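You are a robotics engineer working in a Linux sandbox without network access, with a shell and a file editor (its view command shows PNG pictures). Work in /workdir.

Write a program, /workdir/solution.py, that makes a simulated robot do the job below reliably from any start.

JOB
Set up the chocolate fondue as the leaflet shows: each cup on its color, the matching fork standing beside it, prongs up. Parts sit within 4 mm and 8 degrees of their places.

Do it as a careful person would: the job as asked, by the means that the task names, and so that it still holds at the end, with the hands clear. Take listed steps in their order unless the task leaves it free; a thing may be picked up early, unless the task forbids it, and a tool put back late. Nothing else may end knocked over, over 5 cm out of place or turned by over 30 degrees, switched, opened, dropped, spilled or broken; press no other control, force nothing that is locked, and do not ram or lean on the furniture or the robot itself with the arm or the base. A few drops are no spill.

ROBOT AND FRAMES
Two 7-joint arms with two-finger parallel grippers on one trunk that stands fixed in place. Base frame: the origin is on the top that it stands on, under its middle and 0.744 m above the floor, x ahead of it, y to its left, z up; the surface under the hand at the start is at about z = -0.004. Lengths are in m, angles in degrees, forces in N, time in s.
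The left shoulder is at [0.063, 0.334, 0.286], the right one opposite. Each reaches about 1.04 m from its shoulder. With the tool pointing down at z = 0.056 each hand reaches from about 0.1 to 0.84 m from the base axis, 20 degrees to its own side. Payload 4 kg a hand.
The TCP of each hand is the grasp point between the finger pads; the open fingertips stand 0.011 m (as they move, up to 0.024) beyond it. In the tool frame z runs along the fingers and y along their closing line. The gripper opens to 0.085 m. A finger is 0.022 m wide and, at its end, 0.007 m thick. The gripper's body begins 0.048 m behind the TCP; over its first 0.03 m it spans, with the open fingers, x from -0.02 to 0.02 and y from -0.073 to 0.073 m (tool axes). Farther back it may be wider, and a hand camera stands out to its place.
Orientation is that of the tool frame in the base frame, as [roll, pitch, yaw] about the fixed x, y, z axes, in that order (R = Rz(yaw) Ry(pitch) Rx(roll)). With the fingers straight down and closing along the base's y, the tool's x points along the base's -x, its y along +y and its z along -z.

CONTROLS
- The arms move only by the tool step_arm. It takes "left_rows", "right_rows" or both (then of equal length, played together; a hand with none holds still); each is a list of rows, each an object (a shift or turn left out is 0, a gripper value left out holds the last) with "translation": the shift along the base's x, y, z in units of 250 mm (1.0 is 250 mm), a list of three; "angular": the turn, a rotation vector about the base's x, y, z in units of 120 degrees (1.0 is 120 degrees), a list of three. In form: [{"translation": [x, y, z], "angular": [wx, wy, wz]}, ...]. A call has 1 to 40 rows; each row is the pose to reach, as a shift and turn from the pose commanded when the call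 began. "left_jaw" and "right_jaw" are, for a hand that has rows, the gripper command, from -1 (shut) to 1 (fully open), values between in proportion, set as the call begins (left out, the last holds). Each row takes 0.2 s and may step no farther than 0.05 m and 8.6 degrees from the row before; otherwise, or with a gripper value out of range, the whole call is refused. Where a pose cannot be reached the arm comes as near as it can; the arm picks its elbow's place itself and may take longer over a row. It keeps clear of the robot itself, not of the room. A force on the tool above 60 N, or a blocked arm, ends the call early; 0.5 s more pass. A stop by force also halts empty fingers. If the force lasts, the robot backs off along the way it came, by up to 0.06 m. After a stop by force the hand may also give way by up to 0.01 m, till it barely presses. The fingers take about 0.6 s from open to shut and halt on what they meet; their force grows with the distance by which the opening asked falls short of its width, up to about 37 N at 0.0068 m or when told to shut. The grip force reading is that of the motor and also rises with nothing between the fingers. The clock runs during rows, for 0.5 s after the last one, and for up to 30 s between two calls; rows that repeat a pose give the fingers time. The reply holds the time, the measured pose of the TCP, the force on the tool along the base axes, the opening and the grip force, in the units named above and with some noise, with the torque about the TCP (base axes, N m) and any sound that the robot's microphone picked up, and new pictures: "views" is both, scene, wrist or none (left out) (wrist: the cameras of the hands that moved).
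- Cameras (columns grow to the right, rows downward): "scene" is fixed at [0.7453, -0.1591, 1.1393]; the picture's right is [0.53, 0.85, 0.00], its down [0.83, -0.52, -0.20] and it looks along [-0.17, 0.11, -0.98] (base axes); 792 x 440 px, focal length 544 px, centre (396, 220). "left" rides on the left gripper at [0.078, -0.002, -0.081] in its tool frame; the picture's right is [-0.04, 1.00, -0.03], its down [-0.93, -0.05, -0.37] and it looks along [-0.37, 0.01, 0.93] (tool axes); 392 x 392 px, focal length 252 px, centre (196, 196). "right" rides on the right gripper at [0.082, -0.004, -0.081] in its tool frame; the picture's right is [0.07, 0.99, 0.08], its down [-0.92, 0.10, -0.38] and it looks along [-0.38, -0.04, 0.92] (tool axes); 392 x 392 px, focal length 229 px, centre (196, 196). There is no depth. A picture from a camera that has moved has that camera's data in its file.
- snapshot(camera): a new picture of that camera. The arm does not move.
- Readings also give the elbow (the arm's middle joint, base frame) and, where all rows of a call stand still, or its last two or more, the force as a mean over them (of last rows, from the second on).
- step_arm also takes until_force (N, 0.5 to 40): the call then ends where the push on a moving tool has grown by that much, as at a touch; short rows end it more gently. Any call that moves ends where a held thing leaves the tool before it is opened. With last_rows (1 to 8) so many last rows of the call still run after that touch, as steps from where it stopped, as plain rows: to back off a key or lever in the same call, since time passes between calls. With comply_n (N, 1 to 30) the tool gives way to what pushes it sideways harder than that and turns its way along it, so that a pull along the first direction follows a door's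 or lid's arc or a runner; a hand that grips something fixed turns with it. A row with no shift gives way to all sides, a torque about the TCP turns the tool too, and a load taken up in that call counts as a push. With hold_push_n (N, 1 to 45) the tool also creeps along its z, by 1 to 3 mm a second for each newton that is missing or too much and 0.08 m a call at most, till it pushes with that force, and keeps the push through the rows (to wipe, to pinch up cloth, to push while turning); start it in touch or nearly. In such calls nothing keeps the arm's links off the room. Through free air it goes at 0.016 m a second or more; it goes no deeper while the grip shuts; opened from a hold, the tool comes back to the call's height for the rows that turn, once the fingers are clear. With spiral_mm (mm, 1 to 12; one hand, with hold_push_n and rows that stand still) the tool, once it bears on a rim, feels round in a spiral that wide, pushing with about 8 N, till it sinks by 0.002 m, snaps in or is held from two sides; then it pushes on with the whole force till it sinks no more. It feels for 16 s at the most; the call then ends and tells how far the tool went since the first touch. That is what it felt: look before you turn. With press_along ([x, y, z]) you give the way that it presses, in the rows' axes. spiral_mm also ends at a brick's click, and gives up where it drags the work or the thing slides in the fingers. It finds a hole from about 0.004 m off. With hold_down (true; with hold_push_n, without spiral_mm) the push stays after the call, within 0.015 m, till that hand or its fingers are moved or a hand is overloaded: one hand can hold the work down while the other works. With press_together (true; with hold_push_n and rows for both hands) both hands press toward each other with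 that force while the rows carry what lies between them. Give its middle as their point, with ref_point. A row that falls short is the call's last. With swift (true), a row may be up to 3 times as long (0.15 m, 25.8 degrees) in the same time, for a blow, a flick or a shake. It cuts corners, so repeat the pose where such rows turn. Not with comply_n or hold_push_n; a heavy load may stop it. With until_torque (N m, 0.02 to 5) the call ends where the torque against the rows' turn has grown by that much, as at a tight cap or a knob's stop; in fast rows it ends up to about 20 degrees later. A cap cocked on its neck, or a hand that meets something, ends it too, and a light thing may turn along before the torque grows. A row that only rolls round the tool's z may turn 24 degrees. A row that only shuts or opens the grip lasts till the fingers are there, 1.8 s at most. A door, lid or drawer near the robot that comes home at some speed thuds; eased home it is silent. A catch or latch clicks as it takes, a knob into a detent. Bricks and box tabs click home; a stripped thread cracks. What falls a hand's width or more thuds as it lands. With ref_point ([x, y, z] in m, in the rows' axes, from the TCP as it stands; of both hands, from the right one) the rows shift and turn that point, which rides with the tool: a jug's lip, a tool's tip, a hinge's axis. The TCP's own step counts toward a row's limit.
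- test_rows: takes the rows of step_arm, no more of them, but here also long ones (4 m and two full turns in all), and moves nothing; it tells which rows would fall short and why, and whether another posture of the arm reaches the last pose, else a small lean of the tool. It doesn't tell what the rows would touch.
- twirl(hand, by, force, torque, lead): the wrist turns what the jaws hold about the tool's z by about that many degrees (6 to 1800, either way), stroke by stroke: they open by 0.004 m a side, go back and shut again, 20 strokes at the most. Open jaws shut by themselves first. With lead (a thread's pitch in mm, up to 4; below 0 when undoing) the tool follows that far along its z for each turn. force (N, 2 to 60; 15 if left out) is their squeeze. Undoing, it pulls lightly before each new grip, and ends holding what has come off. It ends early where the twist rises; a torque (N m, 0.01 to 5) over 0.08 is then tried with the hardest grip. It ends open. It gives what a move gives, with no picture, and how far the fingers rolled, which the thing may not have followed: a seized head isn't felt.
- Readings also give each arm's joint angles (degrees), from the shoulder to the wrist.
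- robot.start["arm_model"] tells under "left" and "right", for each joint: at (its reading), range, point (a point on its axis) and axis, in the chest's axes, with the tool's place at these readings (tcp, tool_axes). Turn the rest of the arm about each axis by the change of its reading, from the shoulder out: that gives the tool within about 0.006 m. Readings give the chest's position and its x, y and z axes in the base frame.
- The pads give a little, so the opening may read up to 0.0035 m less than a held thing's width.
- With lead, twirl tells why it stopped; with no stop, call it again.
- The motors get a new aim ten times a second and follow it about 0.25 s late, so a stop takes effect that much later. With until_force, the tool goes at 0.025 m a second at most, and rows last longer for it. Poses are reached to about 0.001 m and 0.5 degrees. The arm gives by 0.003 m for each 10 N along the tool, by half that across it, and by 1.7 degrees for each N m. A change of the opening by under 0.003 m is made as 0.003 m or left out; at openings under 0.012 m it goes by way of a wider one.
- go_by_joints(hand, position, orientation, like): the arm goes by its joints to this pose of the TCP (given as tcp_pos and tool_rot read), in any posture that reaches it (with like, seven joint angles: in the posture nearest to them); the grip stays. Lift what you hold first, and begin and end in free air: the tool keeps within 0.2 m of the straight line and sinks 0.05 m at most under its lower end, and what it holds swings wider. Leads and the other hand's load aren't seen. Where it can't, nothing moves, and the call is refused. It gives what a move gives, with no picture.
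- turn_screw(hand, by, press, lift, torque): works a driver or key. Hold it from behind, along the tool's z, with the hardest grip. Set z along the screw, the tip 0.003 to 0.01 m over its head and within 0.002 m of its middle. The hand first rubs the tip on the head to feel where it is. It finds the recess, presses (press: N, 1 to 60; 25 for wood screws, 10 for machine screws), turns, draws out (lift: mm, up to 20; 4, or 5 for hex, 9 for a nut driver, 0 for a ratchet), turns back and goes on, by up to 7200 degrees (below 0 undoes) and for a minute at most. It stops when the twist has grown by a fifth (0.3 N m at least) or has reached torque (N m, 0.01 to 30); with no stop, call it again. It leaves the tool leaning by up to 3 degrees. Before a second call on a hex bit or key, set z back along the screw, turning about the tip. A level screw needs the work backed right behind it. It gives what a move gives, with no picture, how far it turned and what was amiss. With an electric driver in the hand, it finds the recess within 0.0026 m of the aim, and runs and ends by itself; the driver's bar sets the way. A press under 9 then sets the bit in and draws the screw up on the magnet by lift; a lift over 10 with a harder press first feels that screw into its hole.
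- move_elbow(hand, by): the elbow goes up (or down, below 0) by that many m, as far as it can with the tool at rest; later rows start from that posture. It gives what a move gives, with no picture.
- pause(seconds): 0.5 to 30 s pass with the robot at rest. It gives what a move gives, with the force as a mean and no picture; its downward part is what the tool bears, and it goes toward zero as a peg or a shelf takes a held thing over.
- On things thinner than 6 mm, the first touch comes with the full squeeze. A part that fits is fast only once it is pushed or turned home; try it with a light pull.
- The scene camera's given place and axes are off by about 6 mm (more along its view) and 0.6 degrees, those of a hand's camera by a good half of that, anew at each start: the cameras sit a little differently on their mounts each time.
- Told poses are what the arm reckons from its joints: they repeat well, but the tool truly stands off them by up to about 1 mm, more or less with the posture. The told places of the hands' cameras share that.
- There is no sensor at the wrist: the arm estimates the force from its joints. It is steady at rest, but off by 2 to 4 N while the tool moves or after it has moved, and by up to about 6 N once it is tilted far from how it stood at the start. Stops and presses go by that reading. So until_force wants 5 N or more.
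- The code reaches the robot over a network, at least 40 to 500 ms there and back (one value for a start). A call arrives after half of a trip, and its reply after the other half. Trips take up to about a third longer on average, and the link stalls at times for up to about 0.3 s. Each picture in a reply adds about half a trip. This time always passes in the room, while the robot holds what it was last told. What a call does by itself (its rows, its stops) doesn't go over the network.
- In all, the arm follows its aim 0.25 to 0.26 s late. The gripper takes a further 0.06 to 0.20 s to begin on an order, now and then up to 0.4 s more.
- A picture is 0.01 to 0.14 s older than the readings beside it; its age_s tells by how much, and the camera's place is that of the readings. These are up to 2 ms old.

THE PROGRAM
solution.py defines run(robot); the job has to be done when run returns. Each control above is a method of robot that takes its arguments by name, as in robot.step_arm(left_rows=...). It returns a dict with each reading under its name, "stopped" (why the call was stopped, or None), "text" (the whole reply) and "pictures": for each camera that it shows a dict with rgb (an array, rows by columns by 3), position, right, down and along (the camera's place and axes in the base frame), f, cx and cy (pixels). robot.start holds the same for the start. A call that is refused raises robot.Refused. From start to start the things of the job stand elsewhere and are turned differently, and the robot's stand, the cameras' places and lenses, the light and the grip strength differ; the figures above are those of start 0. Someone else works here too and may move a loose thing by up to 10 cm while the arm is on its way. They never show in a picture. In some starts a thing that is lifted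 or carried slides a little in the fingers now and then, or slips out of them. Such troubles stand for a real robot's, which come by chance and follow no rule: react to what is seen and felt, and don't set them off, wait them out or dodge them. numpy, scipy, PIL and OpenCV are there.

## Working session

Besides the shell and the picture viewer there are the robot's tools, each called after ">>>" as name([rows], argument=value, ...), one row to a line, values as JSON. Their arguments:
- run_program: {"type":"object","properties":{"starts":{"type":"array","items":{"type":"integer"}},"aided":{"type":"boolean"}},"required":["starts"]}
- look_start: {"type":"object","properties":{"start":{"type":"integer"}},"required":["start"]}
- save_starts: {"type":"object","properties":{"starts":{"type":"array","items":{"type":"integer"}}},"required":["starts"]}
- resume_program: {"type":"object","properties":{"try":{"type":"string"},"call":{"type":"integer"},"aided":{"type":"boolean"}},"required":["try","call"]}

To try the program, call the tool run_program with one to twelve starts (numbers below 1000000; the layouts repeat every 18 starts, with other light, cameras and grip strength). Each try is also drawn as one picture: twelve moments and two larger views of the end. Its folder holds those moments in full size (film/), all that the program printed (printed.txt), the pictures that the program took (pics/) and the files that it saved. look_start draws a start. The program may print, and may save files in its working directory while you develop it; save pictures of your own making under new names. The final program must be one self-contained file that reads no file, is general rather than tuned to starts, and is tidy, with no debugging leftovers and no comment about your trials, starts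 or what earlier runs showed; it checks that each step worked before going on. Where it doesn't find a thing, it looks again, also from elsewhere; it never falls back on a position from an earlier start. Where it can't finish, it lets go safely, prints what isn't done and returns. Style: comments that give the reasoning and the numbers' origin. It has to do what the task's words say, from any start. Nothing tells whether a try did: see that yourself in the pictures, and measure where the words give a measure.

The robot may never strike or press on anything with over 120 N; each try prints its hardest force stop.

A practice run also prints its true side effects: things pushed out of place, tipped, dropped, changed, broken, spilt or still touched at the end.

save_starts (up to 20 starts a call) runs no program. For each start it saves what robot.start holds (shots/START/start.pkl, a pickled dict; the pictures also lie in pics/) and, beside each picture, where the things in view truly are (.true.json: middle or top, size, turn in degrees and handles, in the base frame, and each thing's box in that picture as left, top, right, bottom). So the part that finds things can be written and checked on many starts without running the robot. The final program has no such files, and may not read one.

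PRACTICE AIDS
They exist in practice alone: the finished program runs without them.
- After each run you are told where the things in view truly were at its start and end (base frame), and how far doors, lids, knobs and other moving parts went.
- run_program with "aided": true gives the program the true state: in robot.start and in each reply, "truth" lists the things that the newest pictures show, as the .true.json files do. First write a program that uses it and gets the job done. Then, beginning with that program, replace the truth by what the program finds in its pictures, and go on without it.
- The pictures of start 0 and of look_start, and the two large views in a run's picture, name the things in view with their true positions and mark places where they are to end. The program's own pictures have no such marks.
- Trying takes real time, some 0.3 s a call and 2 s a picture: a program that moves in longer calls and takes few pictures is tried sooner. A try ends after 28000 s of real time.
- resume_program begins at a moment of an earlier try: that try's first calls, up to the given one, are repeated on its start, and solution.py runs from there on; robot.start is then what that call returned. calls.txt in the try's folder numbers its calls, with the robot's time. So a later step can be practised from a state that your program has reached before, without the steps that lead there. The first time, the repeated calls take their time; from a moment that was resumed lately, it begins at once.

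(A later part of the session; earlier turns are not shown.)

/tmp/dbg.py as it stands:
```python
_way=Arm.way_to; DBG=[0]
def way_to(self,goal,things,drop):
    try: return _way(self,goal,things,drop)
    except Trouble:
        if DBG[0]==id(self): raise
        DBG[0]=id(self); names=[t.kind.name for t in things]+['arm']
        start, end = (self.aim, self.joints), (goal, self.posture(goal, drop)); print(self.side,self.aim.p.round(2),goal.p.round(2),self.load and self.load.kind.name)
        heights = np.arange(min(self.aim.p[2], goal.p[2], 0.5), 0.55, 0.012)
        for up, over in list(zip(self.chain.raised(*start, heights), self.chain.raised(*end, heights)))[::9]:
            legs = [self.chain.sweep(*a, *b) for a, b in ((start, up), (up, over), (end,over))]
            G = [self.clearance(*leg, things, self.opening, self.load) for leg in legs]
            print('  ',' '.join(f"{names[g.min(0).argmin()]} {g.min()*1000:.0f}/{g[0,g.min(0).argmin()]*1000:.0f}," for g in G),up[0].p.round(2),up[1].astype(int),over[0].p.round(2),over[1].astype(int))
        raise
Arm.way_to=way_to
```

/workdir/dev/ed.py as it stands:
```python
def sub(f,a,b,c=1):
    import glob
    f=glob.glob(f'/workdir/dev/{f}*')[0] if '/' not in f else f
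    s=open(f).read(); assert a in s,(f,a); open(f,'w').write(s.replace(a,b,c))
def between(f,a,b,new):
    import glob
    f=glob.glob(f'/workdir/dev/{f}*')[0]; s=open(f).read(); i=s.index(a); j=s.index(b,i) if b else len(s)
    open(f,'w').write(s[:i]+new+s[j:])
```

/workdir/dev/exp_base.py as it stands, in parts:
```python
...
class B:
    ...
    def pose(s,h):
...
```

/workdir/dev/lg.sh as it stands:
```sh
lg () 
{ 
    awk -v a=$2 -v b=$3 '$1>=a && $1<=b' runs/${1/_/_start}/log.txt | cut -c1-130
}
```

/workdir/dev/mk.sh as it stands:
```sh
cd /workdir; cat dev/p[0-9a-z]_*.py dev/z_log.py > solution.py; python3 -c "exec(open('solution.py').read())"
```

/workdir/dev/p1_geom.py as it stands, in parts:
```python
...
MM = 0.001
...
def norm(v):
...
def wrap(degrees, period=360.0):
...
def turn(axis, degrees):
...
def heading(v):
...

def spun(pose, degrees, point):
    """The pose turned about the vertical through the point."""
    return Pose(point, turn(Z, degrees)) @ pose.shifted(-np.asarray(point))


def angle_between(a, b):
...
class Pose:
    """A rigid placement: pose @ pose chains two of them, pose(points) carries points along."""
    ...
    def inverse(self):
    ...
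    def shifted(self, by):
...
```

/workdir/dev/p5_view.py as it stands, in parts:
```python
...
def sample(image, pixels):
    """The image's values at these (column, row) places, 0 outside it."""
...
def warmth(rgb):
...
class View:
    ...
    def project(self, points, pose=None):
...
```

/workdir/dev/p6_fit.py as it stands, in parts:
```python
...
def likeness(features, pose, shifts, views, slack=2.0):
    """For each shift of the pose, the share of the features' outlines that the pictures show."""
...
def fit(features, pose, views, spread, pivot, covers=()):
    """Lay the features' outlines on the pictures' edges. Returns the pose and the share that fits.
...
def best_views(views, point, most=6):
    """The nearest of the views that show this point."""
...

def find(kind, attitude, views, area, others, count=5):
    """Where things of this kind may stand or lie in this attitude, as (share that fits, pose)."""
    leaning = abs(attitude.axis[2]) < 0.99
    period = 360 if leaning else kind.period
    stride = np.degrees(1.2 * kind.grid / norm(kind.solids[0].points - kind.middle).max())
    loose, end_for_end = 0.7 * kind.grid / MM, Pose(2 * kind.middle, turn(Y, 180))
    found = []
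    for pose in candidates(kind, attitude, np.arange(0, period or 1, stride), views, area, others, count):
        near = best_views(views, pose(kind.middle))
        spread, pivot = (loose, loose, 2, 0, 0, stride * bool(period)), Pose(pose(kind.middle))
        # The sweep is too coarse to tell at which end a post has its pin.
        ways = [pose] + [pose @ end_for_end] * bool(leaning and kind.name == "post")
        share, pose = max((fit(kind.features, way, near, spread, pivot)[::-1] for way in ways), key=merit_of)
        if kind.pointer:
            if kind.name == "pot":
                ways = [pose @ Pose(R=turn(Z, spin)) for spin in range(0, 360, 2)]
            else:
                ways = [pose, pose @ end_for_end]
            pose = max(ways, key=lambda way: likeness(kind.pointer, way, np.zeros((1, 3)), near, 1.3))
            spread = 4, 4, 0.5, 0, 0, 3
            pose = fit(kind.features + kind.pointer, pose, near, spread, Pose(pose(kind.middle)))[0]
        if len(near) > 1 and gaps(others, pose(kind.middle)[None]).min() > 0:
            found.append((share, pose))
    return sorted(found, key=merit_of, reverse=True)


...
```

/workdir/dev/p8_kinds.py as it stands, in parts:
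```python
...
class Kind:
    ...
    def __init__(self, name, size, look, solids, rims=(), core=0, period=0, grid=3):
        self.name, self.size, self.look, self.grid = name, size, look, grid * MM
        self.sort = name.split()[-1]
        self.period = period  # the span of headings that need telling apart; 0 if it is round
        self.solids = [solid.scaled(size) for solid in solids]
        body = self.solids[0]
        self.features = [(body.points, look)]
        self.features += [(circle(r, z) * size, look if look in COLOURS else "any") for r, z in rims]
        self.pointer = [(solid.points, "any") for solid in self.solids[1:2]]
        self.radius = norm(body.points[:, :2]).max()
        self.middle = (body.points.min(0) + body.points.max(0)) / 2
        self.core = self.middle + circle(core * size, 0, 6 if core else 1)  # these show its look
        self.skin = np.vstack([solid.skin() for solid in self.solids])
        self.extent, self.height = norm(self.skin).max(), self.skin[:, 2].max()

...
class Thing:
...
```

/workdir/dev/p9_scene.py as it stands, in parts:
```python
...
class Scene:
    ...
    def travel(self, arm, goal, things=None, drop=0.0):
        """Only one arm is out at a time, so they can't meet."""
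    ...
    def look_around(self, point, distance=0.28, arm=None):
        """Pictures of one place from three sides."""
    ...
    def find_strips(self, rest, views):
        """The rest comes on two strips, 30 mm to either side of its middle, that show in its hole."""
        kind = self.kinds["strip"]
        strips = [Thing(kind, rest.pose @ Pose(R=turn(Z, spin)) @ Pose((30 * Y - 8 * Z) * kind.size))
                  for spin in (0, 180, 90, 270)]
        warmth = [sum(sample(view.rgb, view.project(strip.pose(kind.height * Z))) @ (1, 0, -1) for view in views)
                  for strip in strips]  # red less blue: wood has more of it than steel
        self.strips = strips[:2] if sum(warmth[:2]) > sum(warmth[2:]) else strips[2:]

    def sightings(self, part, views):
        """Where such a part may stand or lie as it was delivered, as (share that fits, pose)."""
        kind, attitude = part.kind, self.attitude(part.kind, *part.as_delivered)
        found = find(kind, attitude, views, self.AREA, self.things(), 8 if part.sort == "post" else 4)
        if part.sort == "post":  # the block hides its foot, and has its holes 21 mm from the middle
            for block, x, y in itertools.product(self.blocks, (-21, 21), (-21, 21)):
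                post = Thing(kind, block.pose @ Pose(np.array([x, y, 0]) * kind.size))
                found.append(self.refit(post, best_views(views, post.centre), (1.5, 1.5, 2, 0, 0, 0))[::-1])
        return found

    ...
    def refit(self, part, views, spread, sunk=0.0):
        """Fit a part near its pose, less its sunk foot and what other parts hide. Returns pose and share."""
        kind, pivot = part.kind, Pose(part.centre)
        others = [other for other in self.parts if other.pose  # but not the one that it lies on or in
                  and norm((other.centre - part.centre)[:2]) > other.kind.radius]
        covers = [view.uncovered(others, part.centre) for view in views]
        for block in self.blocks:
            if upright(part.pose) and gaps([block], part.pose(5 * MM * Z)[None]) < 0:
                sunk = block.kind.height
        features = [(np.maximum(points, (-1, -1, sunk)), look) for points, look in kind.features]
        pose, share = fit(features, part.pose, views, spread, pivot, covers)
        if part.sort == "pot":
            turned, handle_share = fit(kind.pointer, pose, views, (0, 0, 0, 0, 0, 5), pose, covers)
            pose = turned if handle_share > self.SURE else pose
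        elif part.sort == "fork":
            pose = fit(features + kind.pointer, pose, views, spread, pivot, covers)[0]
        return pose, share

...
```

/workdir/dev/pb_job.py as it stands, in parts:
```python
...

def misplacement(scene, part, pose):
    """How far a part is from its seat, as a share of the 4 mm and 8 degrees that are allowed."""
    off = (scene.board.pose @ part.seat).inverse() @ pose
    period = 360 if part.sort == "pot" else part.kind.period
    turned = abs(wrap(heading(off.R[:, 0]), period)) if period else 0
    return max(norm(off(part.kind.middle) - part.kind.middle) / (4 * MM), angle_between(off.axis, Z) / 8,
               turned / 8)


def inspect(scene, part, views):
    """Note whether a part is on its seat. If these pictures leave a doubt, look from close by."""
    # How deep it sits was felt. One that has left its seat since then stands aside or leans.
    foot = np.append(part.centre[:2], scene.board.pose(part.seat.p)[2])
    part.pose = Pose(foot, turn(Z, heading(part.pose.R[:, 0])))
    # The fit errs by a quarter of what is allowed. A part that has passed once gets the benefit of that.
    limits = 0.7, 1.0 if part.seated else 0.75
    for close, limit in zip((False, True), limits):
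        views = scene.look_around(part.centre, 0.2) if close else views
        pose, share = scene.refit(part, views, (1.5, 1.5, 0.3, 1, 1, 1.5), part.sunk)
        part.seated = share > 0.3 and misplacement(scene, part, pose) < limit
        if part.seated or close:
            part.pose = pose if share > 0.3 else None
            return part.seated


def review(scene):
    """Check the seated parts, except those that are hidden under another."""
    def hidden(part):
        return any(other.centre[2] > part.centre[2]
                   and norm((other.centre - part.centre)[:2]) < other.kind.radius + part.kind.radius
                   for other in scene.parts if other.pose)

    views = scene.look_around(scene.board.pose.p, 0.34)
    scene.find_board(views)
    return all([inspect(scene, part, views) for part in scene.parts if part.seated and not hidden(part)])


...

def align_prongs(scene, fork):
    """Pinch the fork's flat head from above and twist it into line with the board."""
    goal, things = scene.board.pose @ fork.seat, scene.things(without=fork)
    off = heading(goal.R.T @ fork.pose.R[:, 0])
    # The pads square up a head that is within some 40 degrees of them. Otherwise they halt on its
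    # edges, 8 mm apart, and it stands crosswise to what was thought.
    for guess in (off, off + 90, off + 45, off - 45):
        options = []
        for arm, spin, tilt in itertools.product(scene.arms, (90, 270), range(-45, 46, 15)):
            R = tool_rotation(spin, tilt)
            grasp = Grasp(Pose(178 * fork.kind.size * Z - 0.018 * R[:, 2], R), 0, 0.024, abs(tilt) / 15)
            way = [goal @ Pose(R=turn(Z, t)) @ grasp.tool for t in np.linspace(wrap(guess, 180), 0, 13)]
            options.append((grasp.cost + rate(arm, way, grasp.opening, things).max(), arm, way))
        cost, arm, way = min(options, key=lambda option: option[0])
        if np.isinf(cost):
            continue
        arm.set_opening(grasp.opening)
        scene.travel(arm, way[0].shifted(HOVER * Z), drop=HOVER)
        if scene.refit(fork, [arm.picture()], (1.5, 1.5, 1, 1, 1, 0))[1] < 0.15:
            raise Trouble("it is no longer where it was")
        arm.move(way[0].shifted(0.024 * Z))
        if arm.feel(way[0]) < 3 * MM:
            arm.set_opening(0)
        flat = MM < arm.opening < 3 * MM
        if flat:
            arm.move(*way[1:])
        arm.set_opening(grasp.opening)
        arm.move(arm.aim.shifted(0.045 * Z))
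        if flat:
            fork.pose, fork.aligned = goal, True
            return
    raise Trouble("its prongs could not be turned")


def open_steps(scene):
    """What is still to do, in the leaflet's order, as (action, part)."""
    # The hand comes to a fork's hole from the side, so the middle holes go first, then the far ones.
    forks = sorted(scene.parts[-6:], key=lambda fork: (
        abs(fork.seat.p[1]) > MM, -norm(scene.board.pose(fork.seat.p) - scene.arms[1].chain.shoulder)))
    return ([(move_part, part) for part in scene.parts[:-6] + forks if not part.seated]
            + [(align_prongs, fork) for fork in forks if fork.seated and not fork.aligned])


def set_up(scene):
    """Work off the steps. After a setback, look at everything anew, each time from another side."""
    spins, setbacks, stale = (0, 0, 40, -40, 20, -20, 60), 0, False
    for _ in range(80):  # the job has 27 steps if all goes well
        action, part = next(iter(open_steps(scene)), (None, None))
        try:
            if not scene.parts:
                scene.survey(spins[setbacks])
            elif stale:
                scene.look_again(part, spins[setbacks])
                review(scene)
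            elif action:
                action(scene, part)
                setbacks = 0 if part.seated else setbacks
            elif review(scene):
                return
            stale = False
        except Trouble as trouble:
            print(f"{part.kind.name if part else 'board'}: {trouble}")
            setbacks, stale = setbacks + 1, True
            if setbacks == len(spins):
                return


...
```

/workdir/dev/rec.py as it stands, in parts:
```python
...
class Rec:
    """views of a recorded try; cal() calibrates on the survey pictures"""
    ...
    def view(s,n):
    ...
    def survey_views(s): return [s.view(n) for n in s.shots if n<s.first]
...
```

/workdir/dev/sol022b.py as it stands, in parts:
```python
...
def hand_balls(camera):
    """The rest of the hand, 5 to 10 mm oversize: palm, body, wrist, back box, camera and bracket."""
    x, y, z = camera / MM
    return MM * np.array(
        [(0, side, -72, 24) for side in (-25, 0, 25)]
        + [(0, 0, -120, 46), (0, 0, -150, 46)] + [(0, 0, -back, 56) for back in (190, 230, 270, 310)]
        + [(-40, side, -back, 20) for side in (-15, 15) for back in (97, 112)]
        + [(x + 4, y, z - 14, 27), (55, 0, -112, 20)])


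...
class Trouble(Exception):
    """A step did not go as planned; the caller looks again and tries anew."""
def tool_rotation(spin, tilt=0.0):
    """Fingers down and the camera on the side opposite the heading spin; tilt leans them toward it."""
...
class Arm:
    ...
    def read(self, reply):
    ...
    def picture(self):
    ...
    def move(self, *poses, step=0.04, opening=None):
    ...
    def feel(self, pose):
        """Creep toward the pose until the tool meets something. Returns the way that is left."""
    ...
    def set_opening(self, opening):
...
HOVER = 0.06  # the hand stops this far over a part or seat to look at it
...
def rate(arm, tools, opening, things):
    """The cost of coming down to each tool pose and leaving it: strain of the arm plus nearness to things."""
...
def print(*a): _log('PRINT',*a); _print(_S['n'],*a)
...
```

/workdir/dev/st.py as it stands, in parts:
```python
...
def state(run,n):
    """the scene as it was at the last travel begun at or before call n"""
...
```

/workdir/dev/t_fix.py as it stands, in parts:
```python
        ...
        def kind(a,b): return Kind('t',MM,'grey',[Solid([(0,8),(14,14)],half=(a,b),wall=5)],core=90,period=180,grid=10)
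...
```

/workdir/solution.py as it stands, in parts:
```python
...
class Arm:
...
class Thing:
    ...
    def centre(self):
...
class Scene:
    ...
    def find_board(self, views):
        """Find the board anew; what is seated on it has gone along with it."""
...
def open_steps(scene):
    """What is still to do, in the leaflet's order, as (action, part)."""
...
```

View /tmp/a.png

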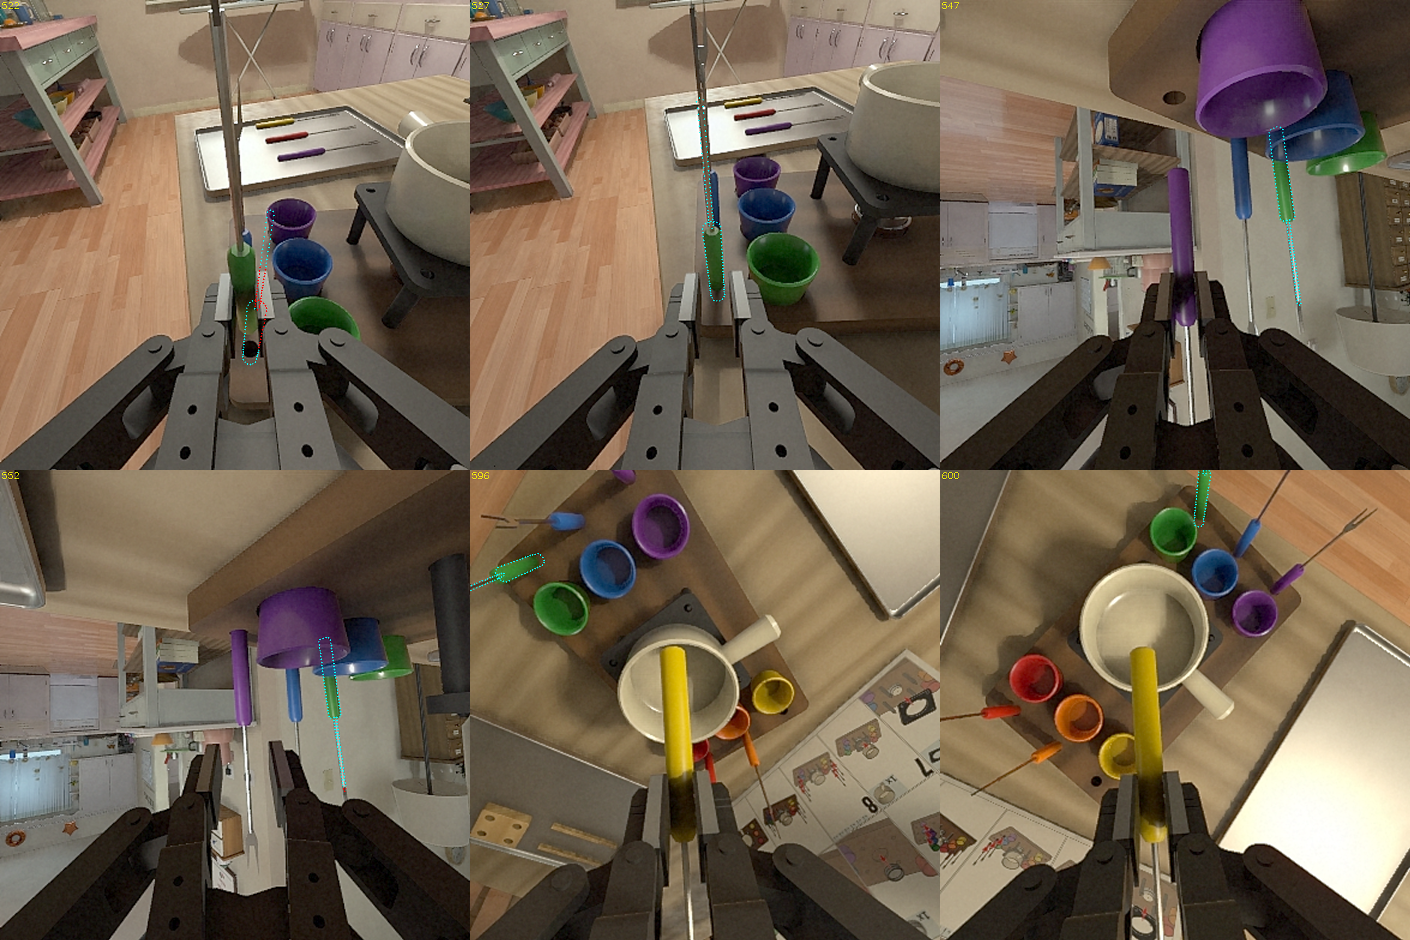

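```bash
cd /workdir
python3 - <<'E'
exec(open('dev/ed.py').read())
sub('p9','''kind, pivot = part.kind, Pose(part.centre)
''','''kind, pivot = part.kind, Pose(part.pose(sunk * Z) if sunk else part.centre)
''')
sub('p3','''        + [(x + 4, y, z - 14, 27), (55, 0, -112, 20)])''','''        + [(x + 4, y, z - 14, 27), (55, 0, -112, 20)]
        + [(0, 0, -32, 18)])  # the gap between the linkages, which would pinch what stands in it''')
E
sh dev/mk.sh; cat dev/off.py; cat > dev/t_lean.py <<'E'
exec(open('dev/st.py').read())
import sys
np.set_printoptions(suppress=True,linewidth=200)
for a in sys.argv[1:]:
    run,_,n=a.partition(':')
    sc,arm,goal=state(run,int(n or 9999))
    L=open(sc.rec.d+'/log.txt').read().split('\n')
    n=int(n or [l for l in L if 'FIND_BOARD' in l][-1].split()[0])
    V=[sc.rec.view(k) for k in [k for k in sc.rec.shots if k<=n][-3:]]
    out=[]
    for f in sc.parts[-6:]:
        if not f.seated: continue
        f.pose=sc.board.pose@f.seat
        p,s=sc.refit(f,V,(1.5,1.5,.3,3,3,1.5),f.sunk)
        out.append(f"{angle_between(p.axis,Z):.1f}°/{norm((p(f.sink*Z)-f.pose(f.sink*Z)))*1000:.1f}/{s:.2f}")
    print(a,*out)
E
OMP_NUM_THREADS=1 python3 dev/t_lean.py 026_99:736 026_99:747 026_99:832 026_99:918 $(ls -d runs/02[0-26]_* | sed 's/runs.//;s/start//')
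```

```text
import pickle,glob,sys,time
from types import SimpleNamespace as NS
for f in sorted(glob.glob('dev/p[0-9a-z]_*.py')): exec(compile(open(f).read(),f,'exec'))
sys.path.insert(0,'dev'); from mont import mont
np.set_printoptions(suppress=True,linewidth=200)
FILES={int(f.split('start')[1].split('/')[0]):f for f in glob.glob('runs/01[23]_*/shots.pkl')}
class FakeArm:
    def __init__(s,side): s.side=side; s.mount_error=np.zeros(6); s.offset=np.zeros(3); s.balls=hand_balls(np.array([.08,0,-.081]))
    def correct(s,m,o): s.mount_error,s.offset=m,o
def load(n):
    truth,S=pickle.load(open(FILES[n],'rb'))
    arms={s:FakeArm(s) for s in('left','right')}; V=[]; T={}
    for tag,side,pic,pose,op,tr in S:
        a=arms[side]; a.pose=Pose(*pose); a.opening=op; a.load=None; v=View(pic,a); v.tag=tag; v.raw=pic['rgb']; V.append(v)
        for t in tr or []: T[t['name']+(str(np.round(np.array(t['centre'][:2])/.02)) if 'post' in t['name'] else '')]=t
    L=[]
    for t in list(truth)+list(T.values()):
        if not any(u['name']==t['name'] and norm(np.subtract(u['centre'],t['centre']))<.005 for u in L): L.append(t)
    return arms,V,L
def loadcal(n):
    arms,V,T=load(n); p,R,size,e=pickle.load(open('dev/cal.pkl','rb'))[n]
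    for a in arms.values(): a.correct(*e[a.side])
    for v in V: v.take_calibration()
    return arms,V,T,Pose(p,R),size
026_99:736 0.3°/0.9/0.80 0.4°/0.7/0.77 0.4°/0.7/0.66 7.2°/1.0/0.79 0.2°/0.9/0.79 0.2°/0.6/0.82
026_99:747 0.0°/0.0/0.00 0.0°/0.0/0.00 1.0°/0.2/0.54 1.2°/0.7/0.58 0.3°/1.0/0.68
026_99:832 0.0°/0.0/0.00 0.0°/0.0/0.00 1.1°/0.5/0.55 1.4°/1.2/0.54 0.1°/0.7/0.67
026_99:918 0.0°/0.0/0.00 0.0°/0.0/0.00 0.0°/0.0/0.00 1.4°/0.9/0.51 0.4°/0.6/0.68
020_50 1.7°/0.2/0.81 0.2°/0.3/0.70 0.5°/0.9/0.65 0.7°/1.0/0.72 1.7°/0.5/0.74
020_51 0.1°/1.1/0.75 0.1°/0.7/0.63 1.0°/0.9/0.70 0.7°/1.5/0.75 0.1°/0.6/0.86 1.2°/1.5/0.82
020_52
020_53 0.2°/0.5/0.82 0.3°/0.9/0.79 0.6°/0.4/0.75 0.7°/0.5/0.71 0.2°/0.2/0.79 0.2°/0.3/0.76
020_55 0.2°/0.3/0.82 0.4°/0.9/0.73 0.8°/1.8/0.67 0.5°/1.1/0.73 0.2°/0.6/0.83 0.1°/0.9/0.78
020_56 0.6°/1.2/0.82 0.5°/1.1/0.77 1.4°/1.1/0.63 0.6°/1.2/0.70 0.2°/0.2/0.77 1.1°/0.4/0.79
020_57 0.2°/0.8/0.77 0.2°/0.5/0.79 0.9°/0.4/0.72 1.1°/0.8/0.77 0.2°/0.7/0.82 0.6°/0.4/0.78
020_58 0.2°/0.5/0.82 0.3°/0.6/0.78 0.1°/0.3/0.77 1.8°/0.5/0.79 0.2°/1.0/0.87 0.5°/0.6/0.79
020_59 0.5°/1.4/0.79 0.0°/0.7/0.87 0.4°/0.1/0.80 0.1°/0.6/0.83 0.2°/0.6/0.82 0.2°/0.8/0.77
020_60
020_61 0.3°/1.0/0.73 0.1°/1.6/0.84 0.2°/2.2/0.87 0.3°/1.1/0.75 0.5°/0.7/0.69
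020_72 0.6°/0.6/0.85 0.3°/0.7/0.79 0.8°/1.1/0.69 0.2°/1.0/0.71 0.3°/0.9/0.78 0.0°/1.2/0.84
021_43 0.1°/0.5/0.74 0.3°/0.6/0.76 0.1°/1.0/0.80 0.1°/0.3/0.76 0.2°/0.6/0.73 0.3°/0.8/0.75
021_52 0.7°/0.2/0.70 0.2°/0.5/0.82 0.5°/0.5/0.78 0.8°/1.2/0.74 0.1°/1.1/0.81 1.1°/0.6/0.75
021_60 0.3°/0.7/0.56 0.3°/0.6/0.75 0.2°/0.7/0.84 0.4°/0.4/0.71 0.5°/1.1/0.76 0.4°/1.4/0.71
021_62
021_63 0.3°/1.5/0.74 0.2°/1.6/0.79 0.4°/1.0/0.70 0.7°/0.9/0.77 0.1°/1.5/0.79 0.5°/0.4/0.78
021_64 0.1°/1.4/0.78 0.4°/0.7/0.81 0.2°/0.4/0.75 0.5°/0.4/0.71 0.0°/0.5/0.84 0.2°/0.9/0.78
021_65 0.2°/1.2/0.80 0.2°/0.5/0.86 0.5°/0.9/0.87 0.5°/0.8/0.70 0.5°/1.1/0.81 0.5°/1.4/0.82
021_66 0.1°/0.7/0.68 0.2°/0.4/0.71 0.2°/0.5/0.64 0.9°/0.8/0.74 0.1°/0.8/0.84 0.7°/0.4/0.75
022_62 0.5°/1.7/0.74 0.2°/0.2/0.79 0.3°/0.6/0.80 0.3°/0.5/0.80 0.2°/0.5/0.72 0.1°/0.7/0.74
022_67 0.3°/0.4/0.67 0.9°/0.7/0.77 0.1°/1.2/0.74 1.5°/0.5/0.78 0.3°/0.7/0.79 0.9°/0.4/0.72
022_68 0.1°/0.3/0.69 0.3°/0.7/0.78 0.3°/1.0/0.74 1.1°/1.7/0.78 0.4°/0.7/0.75 0.8°/1.7/0.76
022_69 0.1°/1.7/0.85 0.4°/0.9/0.83 0.2°/1.0/0.79 1.5°/1.1/0.81 0.5°/0.5/0.84 0.9°/0.9/0.79
022_70 0.4°/0.1/0.78 0.3°/1.0/0.81 0.4°/1.2/0.73 0.6°/1.0/0.67 0.4°/1.1/0.73 1.2°/0.3/0.73
022_71 0.8°/0.1/0.74 0.2°/0.3/0.81 0.5°/1.2/0.76 0.6°/0.5/0.74 0.3°/0.8/0.74 1.9°/0.3/0.79
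022_73
022_74 0.1°/1.2/0.82 0.7°/0.2/0.83 0.2°/0.5/0.75 0.6°/0.6/0.75 0.1°/0.7/0.84 1.2°/0.5/0.84
022_75 0.5°/0.4/0.85 0.2°/1.1/0.76 0.6°/0.7/0.67 1.0°/0.6/0.82 0.8°/0.2/0.82 0.6°/0.9/0.81Traceback (most recent call last):
  File "/workdir/dev/t_lean.py", line 8, in <module>
    n=int(n or [l for l in L if 'FIND_BOARD' in l][-1].split()[0])
               ~~~~~~~~~~~~~~~~~~~~~~~~~~~~~~~~~~~^^^^
IndexError: list index out of range
```

```bash
cd /workdir && sed -i 's/if not f.seated: continue/pass/' dev/t_lean.py && OMP_NUM_THREADS=1 python3 dev/t_lean.py 026_99:736 026_99:747 026_99:821 026_99:832 026_99:907 026_99:918 026_{89,90,93,95,97,98,99,103}; grep -n "FIND_BOARD" runs/026_start99/log.txt | tail -8
```

```text
026_99:736 0.3°/0.9/0.80 0.4°/0.7/0.77 0.4°/0.7/0.66 7.2°/1.0/0.79 0.2°/0.9/0.79 0.2°/0.6/0.82
026_99:747 0.0°/0.0/0.00 0.0°/0.0/0.00 1.0°/0.2/0.54 7.8°/0.7/0.66 1.2°/0.7/0.58 0.3°/1.0/0.68
026_99:821 0.3°/0.7/0.80 0.4°/0.7/0.77 0.4°/0.3/0.66 7.8°/0.5/0.77 0.3°/0.5/0.79 0.3°/0.4/0.82
026_99:832 0.0°/0.0/0.00 0.0°/0.0/0.00 1.1°/0.5/0.55 7.9°/0.6/0.74 1.4°/1.2/0.54 0.1°/0.7/0.67
026_99:907 0.3°/0.8/0.80 0.4°/1.0/0.81 0.5°/0.7/0.63 7.8°/0.2/0.78 0.3°/0.8/0.78 0.2°/0.6/0.83
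026_99:918 0.0°/0.0/0.00 0.0°/0.0/0.00 0.0°/0.0/0.00 7.6°/0.8/0.69 1.4°/0.9/0.51 0.4°/0.6/0.68
026_89 0.2°/0.6/0.80 0.3°/0.4/0.67 0.3°/0.4/0.66 1.2°/1.6/0.80 0.2°/0.9/0.87 0.5°/1.3/0.84
026_90 0.2°/0.4/0.78 0.3°/0.3/0.84 0.0°/0.4/0.81 0.3°/0.7/0.79 0.1°/0.6/0.84 0.3°/0.6/0.78
026_93 0.2°/0.7/0.71 2.2°/0.9/0.83 0.5°/0.6/0.75 0.9°/0.7/0.79 0.6°/0.3/0.79 0.8°/0.3/0.80
026_95 0.4°/1.2/0.81 0.1°/0.6/0.85 0.2°/0.7/0.80 1.0°/0.6/0.79 0.3°/0.8/0.87 0.2°/1.1/0.81
026_97 2.7°/1.6/0.79 0.2°/1.3/0.77 0.4°/1.0/0.82 0.2°/0.8/0.72 0.3°/0.8/0.77 0.2°/0.9/0.75
026_98 0.6°/1.2/0.81 0.2°/0.6/0.81 0.2°/0.7/0.79 0.8°/0.7/0.80 0.2°/0.5/0.86 0.4°/0.6/0.83
026_99 0.3°/0.9/0.81 0.3°/0.9/0.78 0.1°/0.2/0.67 0.8°/0.8/0.70 0.3°/0.8/0.80 0.3°/0.6/0.85
026_103 0.3°/0.2/0.74 0.2°/1.0/0.79 0.4°/0.5/0.74 2.3°/0.8/0.82 0.3°/0.1/0.83 0.4°/0.3/0.72
516: 623  1136 FIND_BOARD
568: 724  1286 FIND_BOARD
578: 736  1320 FIND_BOARD
652: 810  1437 FIND_BOARD
662: 821  1465 FIND_BOARD
736: 895  1583 FIND_BOARD
746: 907  1616 FIND_BOARD
860:1018  1799 FIND_BOARD
```

```bash
cd /workdir && python3 - <<'E'
exec(open('dev/ed.py').read())
sub('p1','''def spun(pose, degrees, point):
    """The pose turned about the vertical through the point."""
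    return Pose(point, turn(Z, degrees)) @ pose.shifted(-np.asarray(point))''','''def spun(pose, degrees, point, axis=Z):
    """The pose turned about an axis through the point."""
    return Pose(point, turn(axis, degrees)) @ pose.shifted(-np.asarray(point))''')
# pot handle
between('p6','''        if kind.pointer:
            if kind.name == "pot":''','''            spread = 4, 4, 0.5, 0, 0, 3''','''        if kind.pointer:
            pose = pointed(kind, pose, near)
''')
sub('p6','''def find(kind, attitude,''','''def pointed(kind, pose, views):
    """Of the poses that the body's outline leaves open, the one that suits a pot's handle or fork's stem."""
    if kind.name == "pot":
        ways = [pose @ Pose(R=turn(Z, spin)) for spin in range(0, 360, 2)]
    else:
        ways = [pose, pose @ kind.end_for_end]
    return max(ways, key=lambda way: likeness(kind.pointer, way, np.zeros((1, 3)), views, 1.3))


def find(kind, attitude,''')
sub('p6','''    loose, end_for_end = 0.7 * kind.grid / MM, Pose(2 * kind.middle, turn(Y, 180))
    found = []
''','''    loose, found = 0.7 * kind.grid / MM, []
''')
sub('p6','[pose @ end_for_end] * bool','[pose @ kind.end_for_end] * bool')
sub('p8','''        self.core = self.middle''','''        self.end_for_end = Pose(2 * self.middle, turn(Y, 180))
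        self.core = self.middle''')
between('p9','''        if part.sort == "pot":
            turned, handle_share''','''        elif part.sort == "fork":''','''        if part.sort == "pot":
            # Only pictures from several sides can overrule what is known of its handle's direction.
            ways = [pose, pointed(kind, pose, views)] if len(views) > 1 and share > self.SURE else [pose]
            fits = [fit(kind.pointer, way, views, (0, 0, 0, 0, 0, 5), way, covers)[::-1] for way in ways]
            pose = max([(self.SURE, pose)] + fits, key=merit_of)[1]
''')
between('p9','''        warmth = [sum(sample''','''    def sightings''','''        wooden = [sum(warmth(sample(view.rgb, view.project(strip.pose(kind.height * Z)))) for view in views)
                  for strip in strips]
        self.strips = strips[:2] if sum(wooden[:2]) > sum(wooden[2:]) else strips[2:]

''')
# fork lean
between('pb','def misplacement','def review','''def misplacement(scene, part, pose):
    """How far a part is from its seat, as a share of the 4 mm and 8 degrees that are allowed."""
    off = (scene.board.pose @ part.seat).inverse() @ pose
    period = 360 if part.sort == "pot" else part.kind.period
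    turned = abs(wrap(heading(off.R[:, 0]), period)) if period else 0
    # A fork only has to be in its hole, since align_prongs sets it straight.
    point, lean = (part.sink * Z, 16) if part.sort == "fork" else (part.kind.middle, 8)
    return max(norm(off(point) - point) / (4 * MM), angle_between(off.axis, Z) / lean, turned / 8)


def lean_of(fork):
    """In its hole a fork either stands straight, or has tipped by some 7 degrees against the edge."""
    lean = angle_between(fork.pose.axis, Z)
    return lean if lean > 4.5 else 0


def inspect(scene, part, views):
    """Note whether a part is on its seat. If these pictures leave a doubt, look from close by."""
    # How deep it sits was felt. One that has left its seat since then stands aside or leans.
    foot = np.append(part.pose(part.sink * Z)[:2], scene.board.pose(part.seat.p)[2])
    part.pose = Pose(foot, turn(Z, heading(part.pose.R[:, 0])))
    lean = 3 if part.sort == "fork" else 1
    # The fit errs by a quarter of what is allowed. A part that has passed once gets the benefit of that.
    limits = 0.7, 1.0 if part.seated else 0.75
    for close, limit in zip((False, True), limits):
        views = scene.look_around(part.centre, 0.2) if close else views
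        pose, share = scene.refit(part, views, (1.5, 1.5, 0.3, lean, lean, 1.5), part.sunk)
        part.seated = share > 0.3 and misplacement(scene, part, pose) < limit
        if part.seated:
            break
    part.pose = pose if share > 0.3 else None
    part.aligned = part.aligned and part.seated and not lean_of(part)
    return part.seated


''')
between('pb','def align_prongs','def open_steps','''def align_prongs(scene, fork):
    """Pinch the fork's flat head from above, set it straight and twist it into line with the board."""
    goal, things = scene.board.pose @ fork.seat, scene.things(without=fork)
    off, opening = heading(goal.R.T @ fork.pose.R[:, 0]), 0.024
    hinge = goal(fork.sink / 2 * Z), np.cross(Z, fork.pose.axis)
    # The pads square up a head that is within some 40 degrees of them. Otherwise they halt on its
    # edges, 8 mm apart, and it stands crosswise to what was thought.
    for guess in (off, off + 90, off + 45, off - 45):
        stages = [spun(spun(goal, left * wrap(guess, 180), goal.p), left * lean_of(fork), *hinge)
                  for left in np.linspace(1, 0, 13)]
        options = []
        for arm, spin, tilt in itertools.product(scene.arms, (90, 270), range(-45, 46, 15)):
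            R = tool_rotation(spin, tilt)
            way = [stage @ Pose(178 * fork.kind.size * Z - 0.018 * R[:, 2], R) for stage in stages]
            options.append((abs(tilt) / 15 + rate(arm, way, opening, things).max(), arm, way))
        cost, arm, way = min(options, key=lambda option: option[0])
        if np.isinf(cost):
            continue
        arm.set_opening(opening)
        scene.travel(arm, way[0].shifted(HOVER * Z), drop=HOVER)
        if scene.refit(fork, [arm.picture()], (1.5, 1.5, 1, 1, 1, 0))[1] < 0.15:
            raise Trouble("it is no longer where it was")
        arm.move(way[0].shifted(0.024 * Z))
        if arm.feel(way[0]) < 3 * MM:
            arm.set_opening(0)
        width = arm.opening
        if MM < width < 3 * MM:  # the head is 2 mm thick
            arm.move(*way[1:])
            fork.pose, fork.aligned = goal, True
        arm.set_opening(opening)
        arm.move(arm.aim.shifted(0.045 * Z))
        if fork.aligned:
            return
        if not MM < width < opening / 2:
            raise Trouble("the fingers missed its head")
    raise Trouble("its prongs could not be turned")


''')
sub('pb','''            elif action:
                action(scene, part)
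''','''            elif action:
                if part.sort != "rest" or review(scene):  # the last chance to check what goes under it
                    action(scene, part)
''')
E
sh dev/mk.sh; awk 'length>110{print FILENAME": "FNR}' dev/p*.py; grep -h "shut" runs/02[0-6]*/log.txt | awk '$4<0.0105 && $4>0.0045 || $4<0.001{print $4}' | sort | uniq -c | head -30; cat dev/t_dry.py | head -30; grep -l "strips" dev/t_*.py
```

```text
     79 0.0
      1 0.0052
      1 0.0053
      3 0.0065
      5 0.0067
      9 0.0068
      2 0.0069
      1 0.0073
      1 0.0074
      1 0.0075
      1 0.0076
      1 0.008
"""kinematic dry run of the whole job on recorded scenes; args: run_start[:seed of a board shove]"""
exec(open('dev/st.py').read()); _n=__name__; __name__='x'; exec(open('dev/t_plan.py').read().split('\n',1)[1])
def ik(a,pose):
    q=a.joints.copy()
    for _ in range(12):
        _,w,t,R=a.chain.forward(q+np.eye(8,7,-1)); m=np.hstack([w,t,t+.1*R[...,0]]); s=m[1:]-m[0]
        e=np.hstack([pose.p-a.chain.hand*pose.axis,pose.p,pose.p+.1*pose.R[:,0]])-m[0]; e*=min(1,.03/(norm(e)+1e-9))
        q=q+np.linalg.solve(s@s.T+1e-7*np.eye(7),s@e)
    return q
def play(a,rows,opening=None,**k):
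    for r in rows[::4]+rows[-1:]: a.joints=ik(a,r)
    over=np.maximum(a.joints-a.chain.high,a.chain.low-a.joints)-a.chain.MARGINS
    if over.max()>0: OUT.append(f'LIMIT j{over.argmax()+1}')
    a.pose=a.aim=rows[-1]
    if opening is not None: a.opening=opening or getattr(a,'w',.002)
def gbj(a,pose,like): a.pose=a.aim=pose; a.joints=like; N[0]+=1; N[1]=max(N[1],pose.p[2]*bool(a.load))
Arm.play=play; Arm.go_by_joints=gbj; Arm.picture=lambda a:None
_feel=Arm.feel; Arm.feel=lambda a,p:(_feel(a,p.shifted(4*MM*Z*bool(a.load))),4*MM*bool(a.load))[1]
Scene.refit=lambda s,p,*a:(p.pose,1); Scene.sight_board=lambda s,v:s.board.pose; Transfer.check_grip=lambda *a:0; Transfer.holding=lambda s:True
_take=Transfer.take
def take(s): s.arm.w=s.grasp.width; OUT.append(s.arm.side[0]+'%.0f'%angle_between((s.part.pose@s.grasp.tool).axis,-Z)); _take(s); s.arm.w=.002
Transfer.take=take
_plan=plan
def plan(*a):
    P=_plan(*a)
    if sys._getframe(1).f_code.co_name=='move_part': OUT.append('%.0f'%P.cost if P else 'inf')
    return P
def getscene(n):
    if '_' in n and n[:3]>='015':
        sc=state(n,Rec(n).first+1)[0]
```

```bash
cd /workdir && cat > dev/t_strips.py <<'E'
exec(open('dev/st.py').read())
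for run in sys.argv[1:]:
    r=Rec(run)
    try: sc=state(run,r.first+1)[0]
    except Exception: continue
    if not sc.strips: continue
    old=sc.strips[0].pose; rest=[p for p in sc.parts if p.sort=='rest'][0]
    V=best_views(sc.rec.survey_views(),rest.centre); kind=sc.kinds['strip']
    strips = [Thing(kind, rest.pose @ Pose(R=turn(Z, spin)) @ Pose((30 * Y - 8 * Z) * kind.size)) for spin in (0, 180, 90, 270)]
    w=[sum(warmth(sample(view.rgb, view.project(strip.pose(kind.height * Z)))) for view in V) for strip in strips]
    sc.find_strips(rest,V)
    print(run, abs(old.R[:,0]@sc.strips[0].pose.R[:,0]).round(1), np.round(w,2))
E
(OMP_NUM_THREADS=1 python3 dev/t_strips.py 022_{62,67,68,69,70,71,74,75} 026_{89,90,93,95} > /tmp/s.txt 2>&1 &) ; OMP_NUM_THREADS=1 timeout 500 python3 dev/t_dry.py 022_{62,67,68,69,70,71,74,75} 2>&1 | cut -c1-260; cat /tmp/s.txt
```

```text
022_62 [ 0.48 -0.08] 71 51s teal 7 l0 h11|bluf inf r10 5 r40 h23|oraf 9 r34 h14|purf inf r0 6 r40 h25|gref inf r0 5 r40 h35|yelf 8 r10 h15|redf 9 r10 h36
022_67 [ 0.49 -0.05] 105 49s bluf inf r10 6 r45 h24|oraf 9 r40 h15|purf 7 l10 h32|yelf 10 r10 h30|gref inf r10 6 r45 h24|redf 9 r10 h12
022_68 [0.48 0.12] 96 27s bluf 6 l34 h31|oraf 8 r34 h14|purf 6 l20 h25|gref 5 l28 h30|yelf 8 r28 h32|redf 7 l45 h14
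022_69 [0.48 0.03] 89 27s bluf inf r10 5 r45 h27|oraf 8 r34 h14|purf 6 l28 h31|gref 5 l28 h31|yelf 9 r20 h24|redf 7 r10 h14
022_70 [0.5  0.06] 84 23s bluf inf r10 5 r40 h24|oraf 5 r28 h13|purf 5 l28 h31|gref 5 l28 h32|yelf 8 r10 h16|redf 8 r10 h14
022_71 [0.51 0.08] 95 16s bluf 6 r34 h26|oraf 7 r28 h13|purf 7 l10 h28|gref 5 l34 h26|yelf 8 r28 h17|redf 6 r34 h17
022_74 [0.47 0.02] 86 24s bluf inf r10 5 r40 h25|oraf 4 l45 h14|purf 7 r40 h27|gref 5 l28 h30|yelf 8 r10 h16|redf 8 r28 h20
022_75 [ 0.44 -0.08] 99 55s bluf inf r10 6 r45 h25|oraf 12 r40 h14|purf inf r10 6 r40 h26|gref inf r10 9 r50 h26|yelf 9 r20 h30|redf 8 r10 h37
026_89 1.0 [1.65 1.57 0.71 0.41]
026_90 1.0 [1.5  1.33 2.97 3.24]
026_93 1.0 [3.35 2.77 1.38 1.04]
026_95 1.0 [1.2  0.9  2.42 2.19]
```

```bash
cd /workdir && cat > dev/p0_doc.py <<'E'
"""Sets up the chocolate fondue in the leaflet's order: six cups, the holder, the tea light, four
posts, the rest, the pot and six forks.

Everything is found with the two hand cameras, by laying the outlines of simple models on the
pictures' edges. The board's holes calibrate those cameras and give the set's size and the table's
height. Each part is looked at just before it is taken, again in the hand over its seat, and once
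more after it has been lowered by touch. After any setback the whole table is looked over anew.

The models' measures, for the set at full size, were triangulated from hand camera pictures; those of
the hand come from the robot's description and from pictures of it. Lengths are in m and angles in
degrees, unless a comment says mm.
"""

E
cat > dev/z_lean.py <<'E'
# ---- dev: tip forks in their holes after aligning
_al=align_prongs; _done=[]
def align_prongs(scene,fork):
    first=fork not in _done and len(_done) in (1,4); _done.append(fork)
    mv=Arm.move
    def move(arm,*poses,**k):
        mv(arm,*poses,**k)
        if first and len(poses)>5:
            g=scene.board.pose@fork.seat; ax=turn(Z,77*_S['n'])@X; print('TIP',fork.kind.name)
            mv(arm,*[spun(poses[-1],a,g(fork.sink/2*Z),ax) for a in (2,4,6)],step=.005)
    Arm.move=move
    try: _al(scene,fork)
    finally: Arm.move=mv
E
sh dev/mk.sh; cat dev/z_lean.py >> solution.py; python3 -c "import solution"
```

```text
(no output)
```

>>> run_program(starts=[99,98], aided=true)

```text
start 99: the program ran to its end; ended at 1115 s after 624 calls; force stops 0; side effects: none; picture: runs/027_start99/film.png
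truly, at the start (base frame, m): fondue board middle [0.527, 0.052, 0.005], turned -7.0 degrees; candle holder middle [0.538, 0.351, 0.006], turned -87.0 degrees; tea light middle [0.528, 0.411, 0.005], turned -110.0 degrees; stand post middle [0.529, 0.464, 0.039], turned 178.0 degrees; stand post middle [0.467, 0.444, 0.039], turned -173.0 degrees; stand post middle [0.52, 0.505, 0.039], turned 163.0 degrees; stand post middle [0.479, 0.495, 0.039], turned -123.0 degrees; pot rest middle [0.369, 0.443, 0.009], turned -75.0 degrees; fondue pot middle [0.421, 0.329, 0.028], turned -83.0 degrees; red dipping cup middle [0.601, 0.431, 0.016], turned 42.0 degrees; red fondue fork middle [0.501, -0.301, 0.004], turned -86.0 degrees; orange dipping cup middle [0.665, -0.27, 0.016], turned -76.0 degrees; orange fondue fork middle [0.499, -0.182, 0.004], turned -90.0 degrees; yellow dipping cup middle [0.596, 0.521, 0.016], turned -179.0 degrees; yellow fondue fork middle [0.506, -0.376, 0.004], turned -86.0 degrees; green dipping cup middle [0.686, -0.335, 0.016], turned -118.0 degrees
truly, at the end (base frame, m): fondue board middle [0.527, 0.052, 0.005], turned -7.0 degrees; stand post middle [0.579, 0.092, 0.043], turned 142.0 degrees; stand post middle [0.567, 0.001, 0.043], turned 134.0 degrees; pot rest middle [0.528, 0.053, 0.079], turned 173.0 degrees; fondue pot middle [0.524, 0.028, 0.106], turned -7.0 degrees; red dipping cup middle [0.426, 0.13, 0.029], turned 50.0 degrees; red fondue fork middle [0.382, 0.127, 0.094], turned -7.0 degrees; orange dipping cup middle [0.417, 0.066, 0.029], turned 53.0 degrees; orange fondue fork middle [0.361, 0.067, 0.094], turned -8.0 degrees; yellow dipping cup middle [0.409, 0.003, 0.029], turned 83.0 degrees; yellow fondue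 fork middle [0.36, 0.01, 0.094], turned 173.0 degrees; green dipping cup middle [0.646, 0.101, 0.029], turned -67.0 degrees; green fondue fork middle [0.694, 0.095, 0.094], turned -7.0 degrees; blue dipping cup middle [0.638, 0.038, 0.029], turned 145.0 degrees; blue fondue fork middle [0.687, 0.031, 0.094], turned 172.0 degrees; purple dipping cup middle [0.628, -0.025, 0.029], turned -172.0 degrees
153 blue cup: the fingers met something
565 TIP orange fork
594 TIP red fork
624 Not done: orange fork's prongs, red fork's prongs
calls 624 clock 1114.9 cpu 154

start 98: the program ran to its end; ended at 1197 s after 613 calls; force stops 0; side effects: none; picture: runs/027_start98/film.png
truly, at the start (base frame, m): fondue board middle [0.478, -0.083, 0.008], turned 71.0 degrees; candle holder middle [0.535, 0.158, 0.008], turned -104.0 degrees; tea light middle [0.549, 0.224, 0.008], turned -159.0 degrees; stand post middle [0.577, 0.256, 0.04], turned -24.0 degrees; stand post middle [0.518, 0.252, 0.04], turned -10.0 degrees; stand post middle [0.588, 0.294, 0.04], turned -34.0 degrees; stand post middle [0.551, 0.306, 0.04], turned 102.0 degrees; pot rest middle [0.446, 0.313, 0.011], turned -107.0 degrees; fondue pot middle [0.43, 0.195, 0.029], turned -107.0 degrees; red dipping cup middle [0.634, 0.197, 0.017], turned -55.0 degrees; red fondue fork middle [0.342, -0.447, 0.006], turned -96.0 degrees; orange dipping cup middle [0.525, -0.443, 0.017], turned 10.0 degrees; orange fondue fork middle [0.364, -0.334, 0.006], turned 79.0 degrees; yellow dipping cup middle [0.666, 0.266, 0.017], turned -135.0 degrees; yellow fondue fork middle [0.334, -0.522, 0.006], turned -96.0 degrees; green dipping cup middle [0.511, -0.526, 0.017], turned -6.0 degrees
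truly, at the end (base frame, m): fondue board middle [0.478, -0.083, 0.008], turned 71.0 degrees; candle holder middle [0.478, -0.083, 0.021], turned -124.0 degrees; tea light middle [0.478, -0.084, 0.029], turned -104.0 degrees; stand post middle [0.452, -0.028, 0.043], turned -72.0 degrees; stand post middle [0.534, -0.057, 0.043], turned -45.0 degrees; stand post middle [0.505, -0.138, 0.043], turned -127.0 degrees; stand post middle [0.423, -0.109, 0.043], turned 70.0 degrees; pot rest middle [0.478, -0.083, 0.077], turned 161.0 degrees; fondue pot middle [0.502, -0.091, 0.103], turned 71.0 degrees; red dipping cup middle [0.386, -0.162, 0.03], turned -134.0 degrees; red fondue fork middle [0.371, -0.206, 0.091], turned -109.0 degrees; orange dipping cup middle [0.444, -0.183, 0.03], turned 35.0 degrees; orange fondue fork middle [0.432, -0.235, 0.091], turned -110.0 degrees; yellow dipping cup middle [0.5, -0.202, 0.03], turned -155.0 degrees; yellow fondue fork middle [0.493, -0.242, 0.091], turned -109.0 degrees; green dipping cup middle [0.456, 0.036, 0.03], turned 79.0 degrees
557 TIP orange fork
586 TIP yellow fork
613 Not done: orange fork's prongs, yellow fork's prongs
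calls 613 clock 1197.4 cpu 152
```

```bash
cd /workdir && python3 - <<'E'
exec(open('dev/ed.py').read())
between('pb','def review','def roll_clear','''def review(scene):
    """Check the seated parts that aren't hidden under another. Returns whether all are as they were left."""
    def hidden(part):
        return any(other.centre[2] > part.centre[2]
                   and norm((other.centre - part.centre)[:2]) < other.kind.radius + part.kind.radius
                   for other in scene.parts if other.pose)

    views, steps = scene.look_around(scene.board.pose.p, 0.34), len(open_steps(scene))
    scene.find_board(views)
    for part in scene.parts:
        if part.seated and not hidden(part):
            inspect(scene, part, views)
    return len(open_steps(scene)) == steps


''')
E
sh dev/mk.sh; cat dev/z_lean.py >> solution.py; . dev/lg.sh; lg 027_99 138 235 | grep -i "blue cup\|feel\|fit take" | head -20; python3 dev/calls.py 027_99 146-153 | cut -c1-170
```

```text
 141   267   feel left 6.8 [0.1 0.1]
 144   269 TAKE blue cup left [0.617 0.359 0.015] tilt 0
 149   278   fit take 0.62 v1 [-0.9 -1.2  0.1] [0. 0. 0.]
 149   278     blue cup 
 151   283   feel left 13.1 [0.1 0.2]
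 153   286 PRINT blue cup: the fingers met something
 181   319   find blue cup [0.72, 0.14] [0.596 0.381 0.017]
 181   319     blue cup 
 181   319 SEARCH blue cup
 192   369 SEARCHED blue cup [0.596 0.381 0.015] 
 203   390 TAKE blue cup left [0.596 0.381 0.015] tilt 0
 207   398   fit take 0.61 v1 [-0.2 -0.4  0.1] [0.  0.  0.2]
 207   398     blue cup 
 209   403   feel left -0.4 [-0.3  0.1]
 217   414   feel left 6.7 [-0.1  0.2]
 220   417     blue cup 
 220   417   inspect blue cup True 0.16
 225   425   fit take 0.51 v1 [-0.5  0.4  0.1] [ 0.   0.  -0.6]
 227   430   feel left -0.3 [ 0.  -0.1]
 233   439   feel left 7.5 [-0.2 -0.2]
146 r 273s like[ 1 33 -1 72  1 69 18] to[ 0.626 -0.319  0.252] > [ 0.626 -0.319  0.252] [ 0 33 -1 72  0 69 18] F [ 0 -1 -1] o67.2 
147 r 275s like[-34   9   0  91   0  80  34] to[ 0.37  -0.54   0.336] > [ 0.369 -0.539  0.336] [-32   9   3  92   0  80  35] F [1 2 0] o67.2 
148 l 278s like[-3 45  0 79  0 56  2] to[0.617 0.359 0.097] > [0.617 0.359 0.097] [-3 45  0 79  0 56  3] F [ 0 -1  0] o66.7 
149 snap left
150 l 279s r1 > [0.616 0.358 0.072] [-3 47  0 81  0 52  3] F [ 1  0 -1] o66.7 
151 l 283s r18 feel > [0.616 0.358 0.05 ] [-3 49  1 82  0 50  2] F [-1 -2  3] o66.7 
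152 l 284s r1 jaw0.57 > [0.616 0.358 0.05 ] [-3 49  0 82  0 50  2] F [-1 -2  3] o66.7 
153 l 286s r3 > [0.616 0.357 0.11 ] [-3 44  0 79  0 57  2] F [ 0 -2 -1] o66.7 
```

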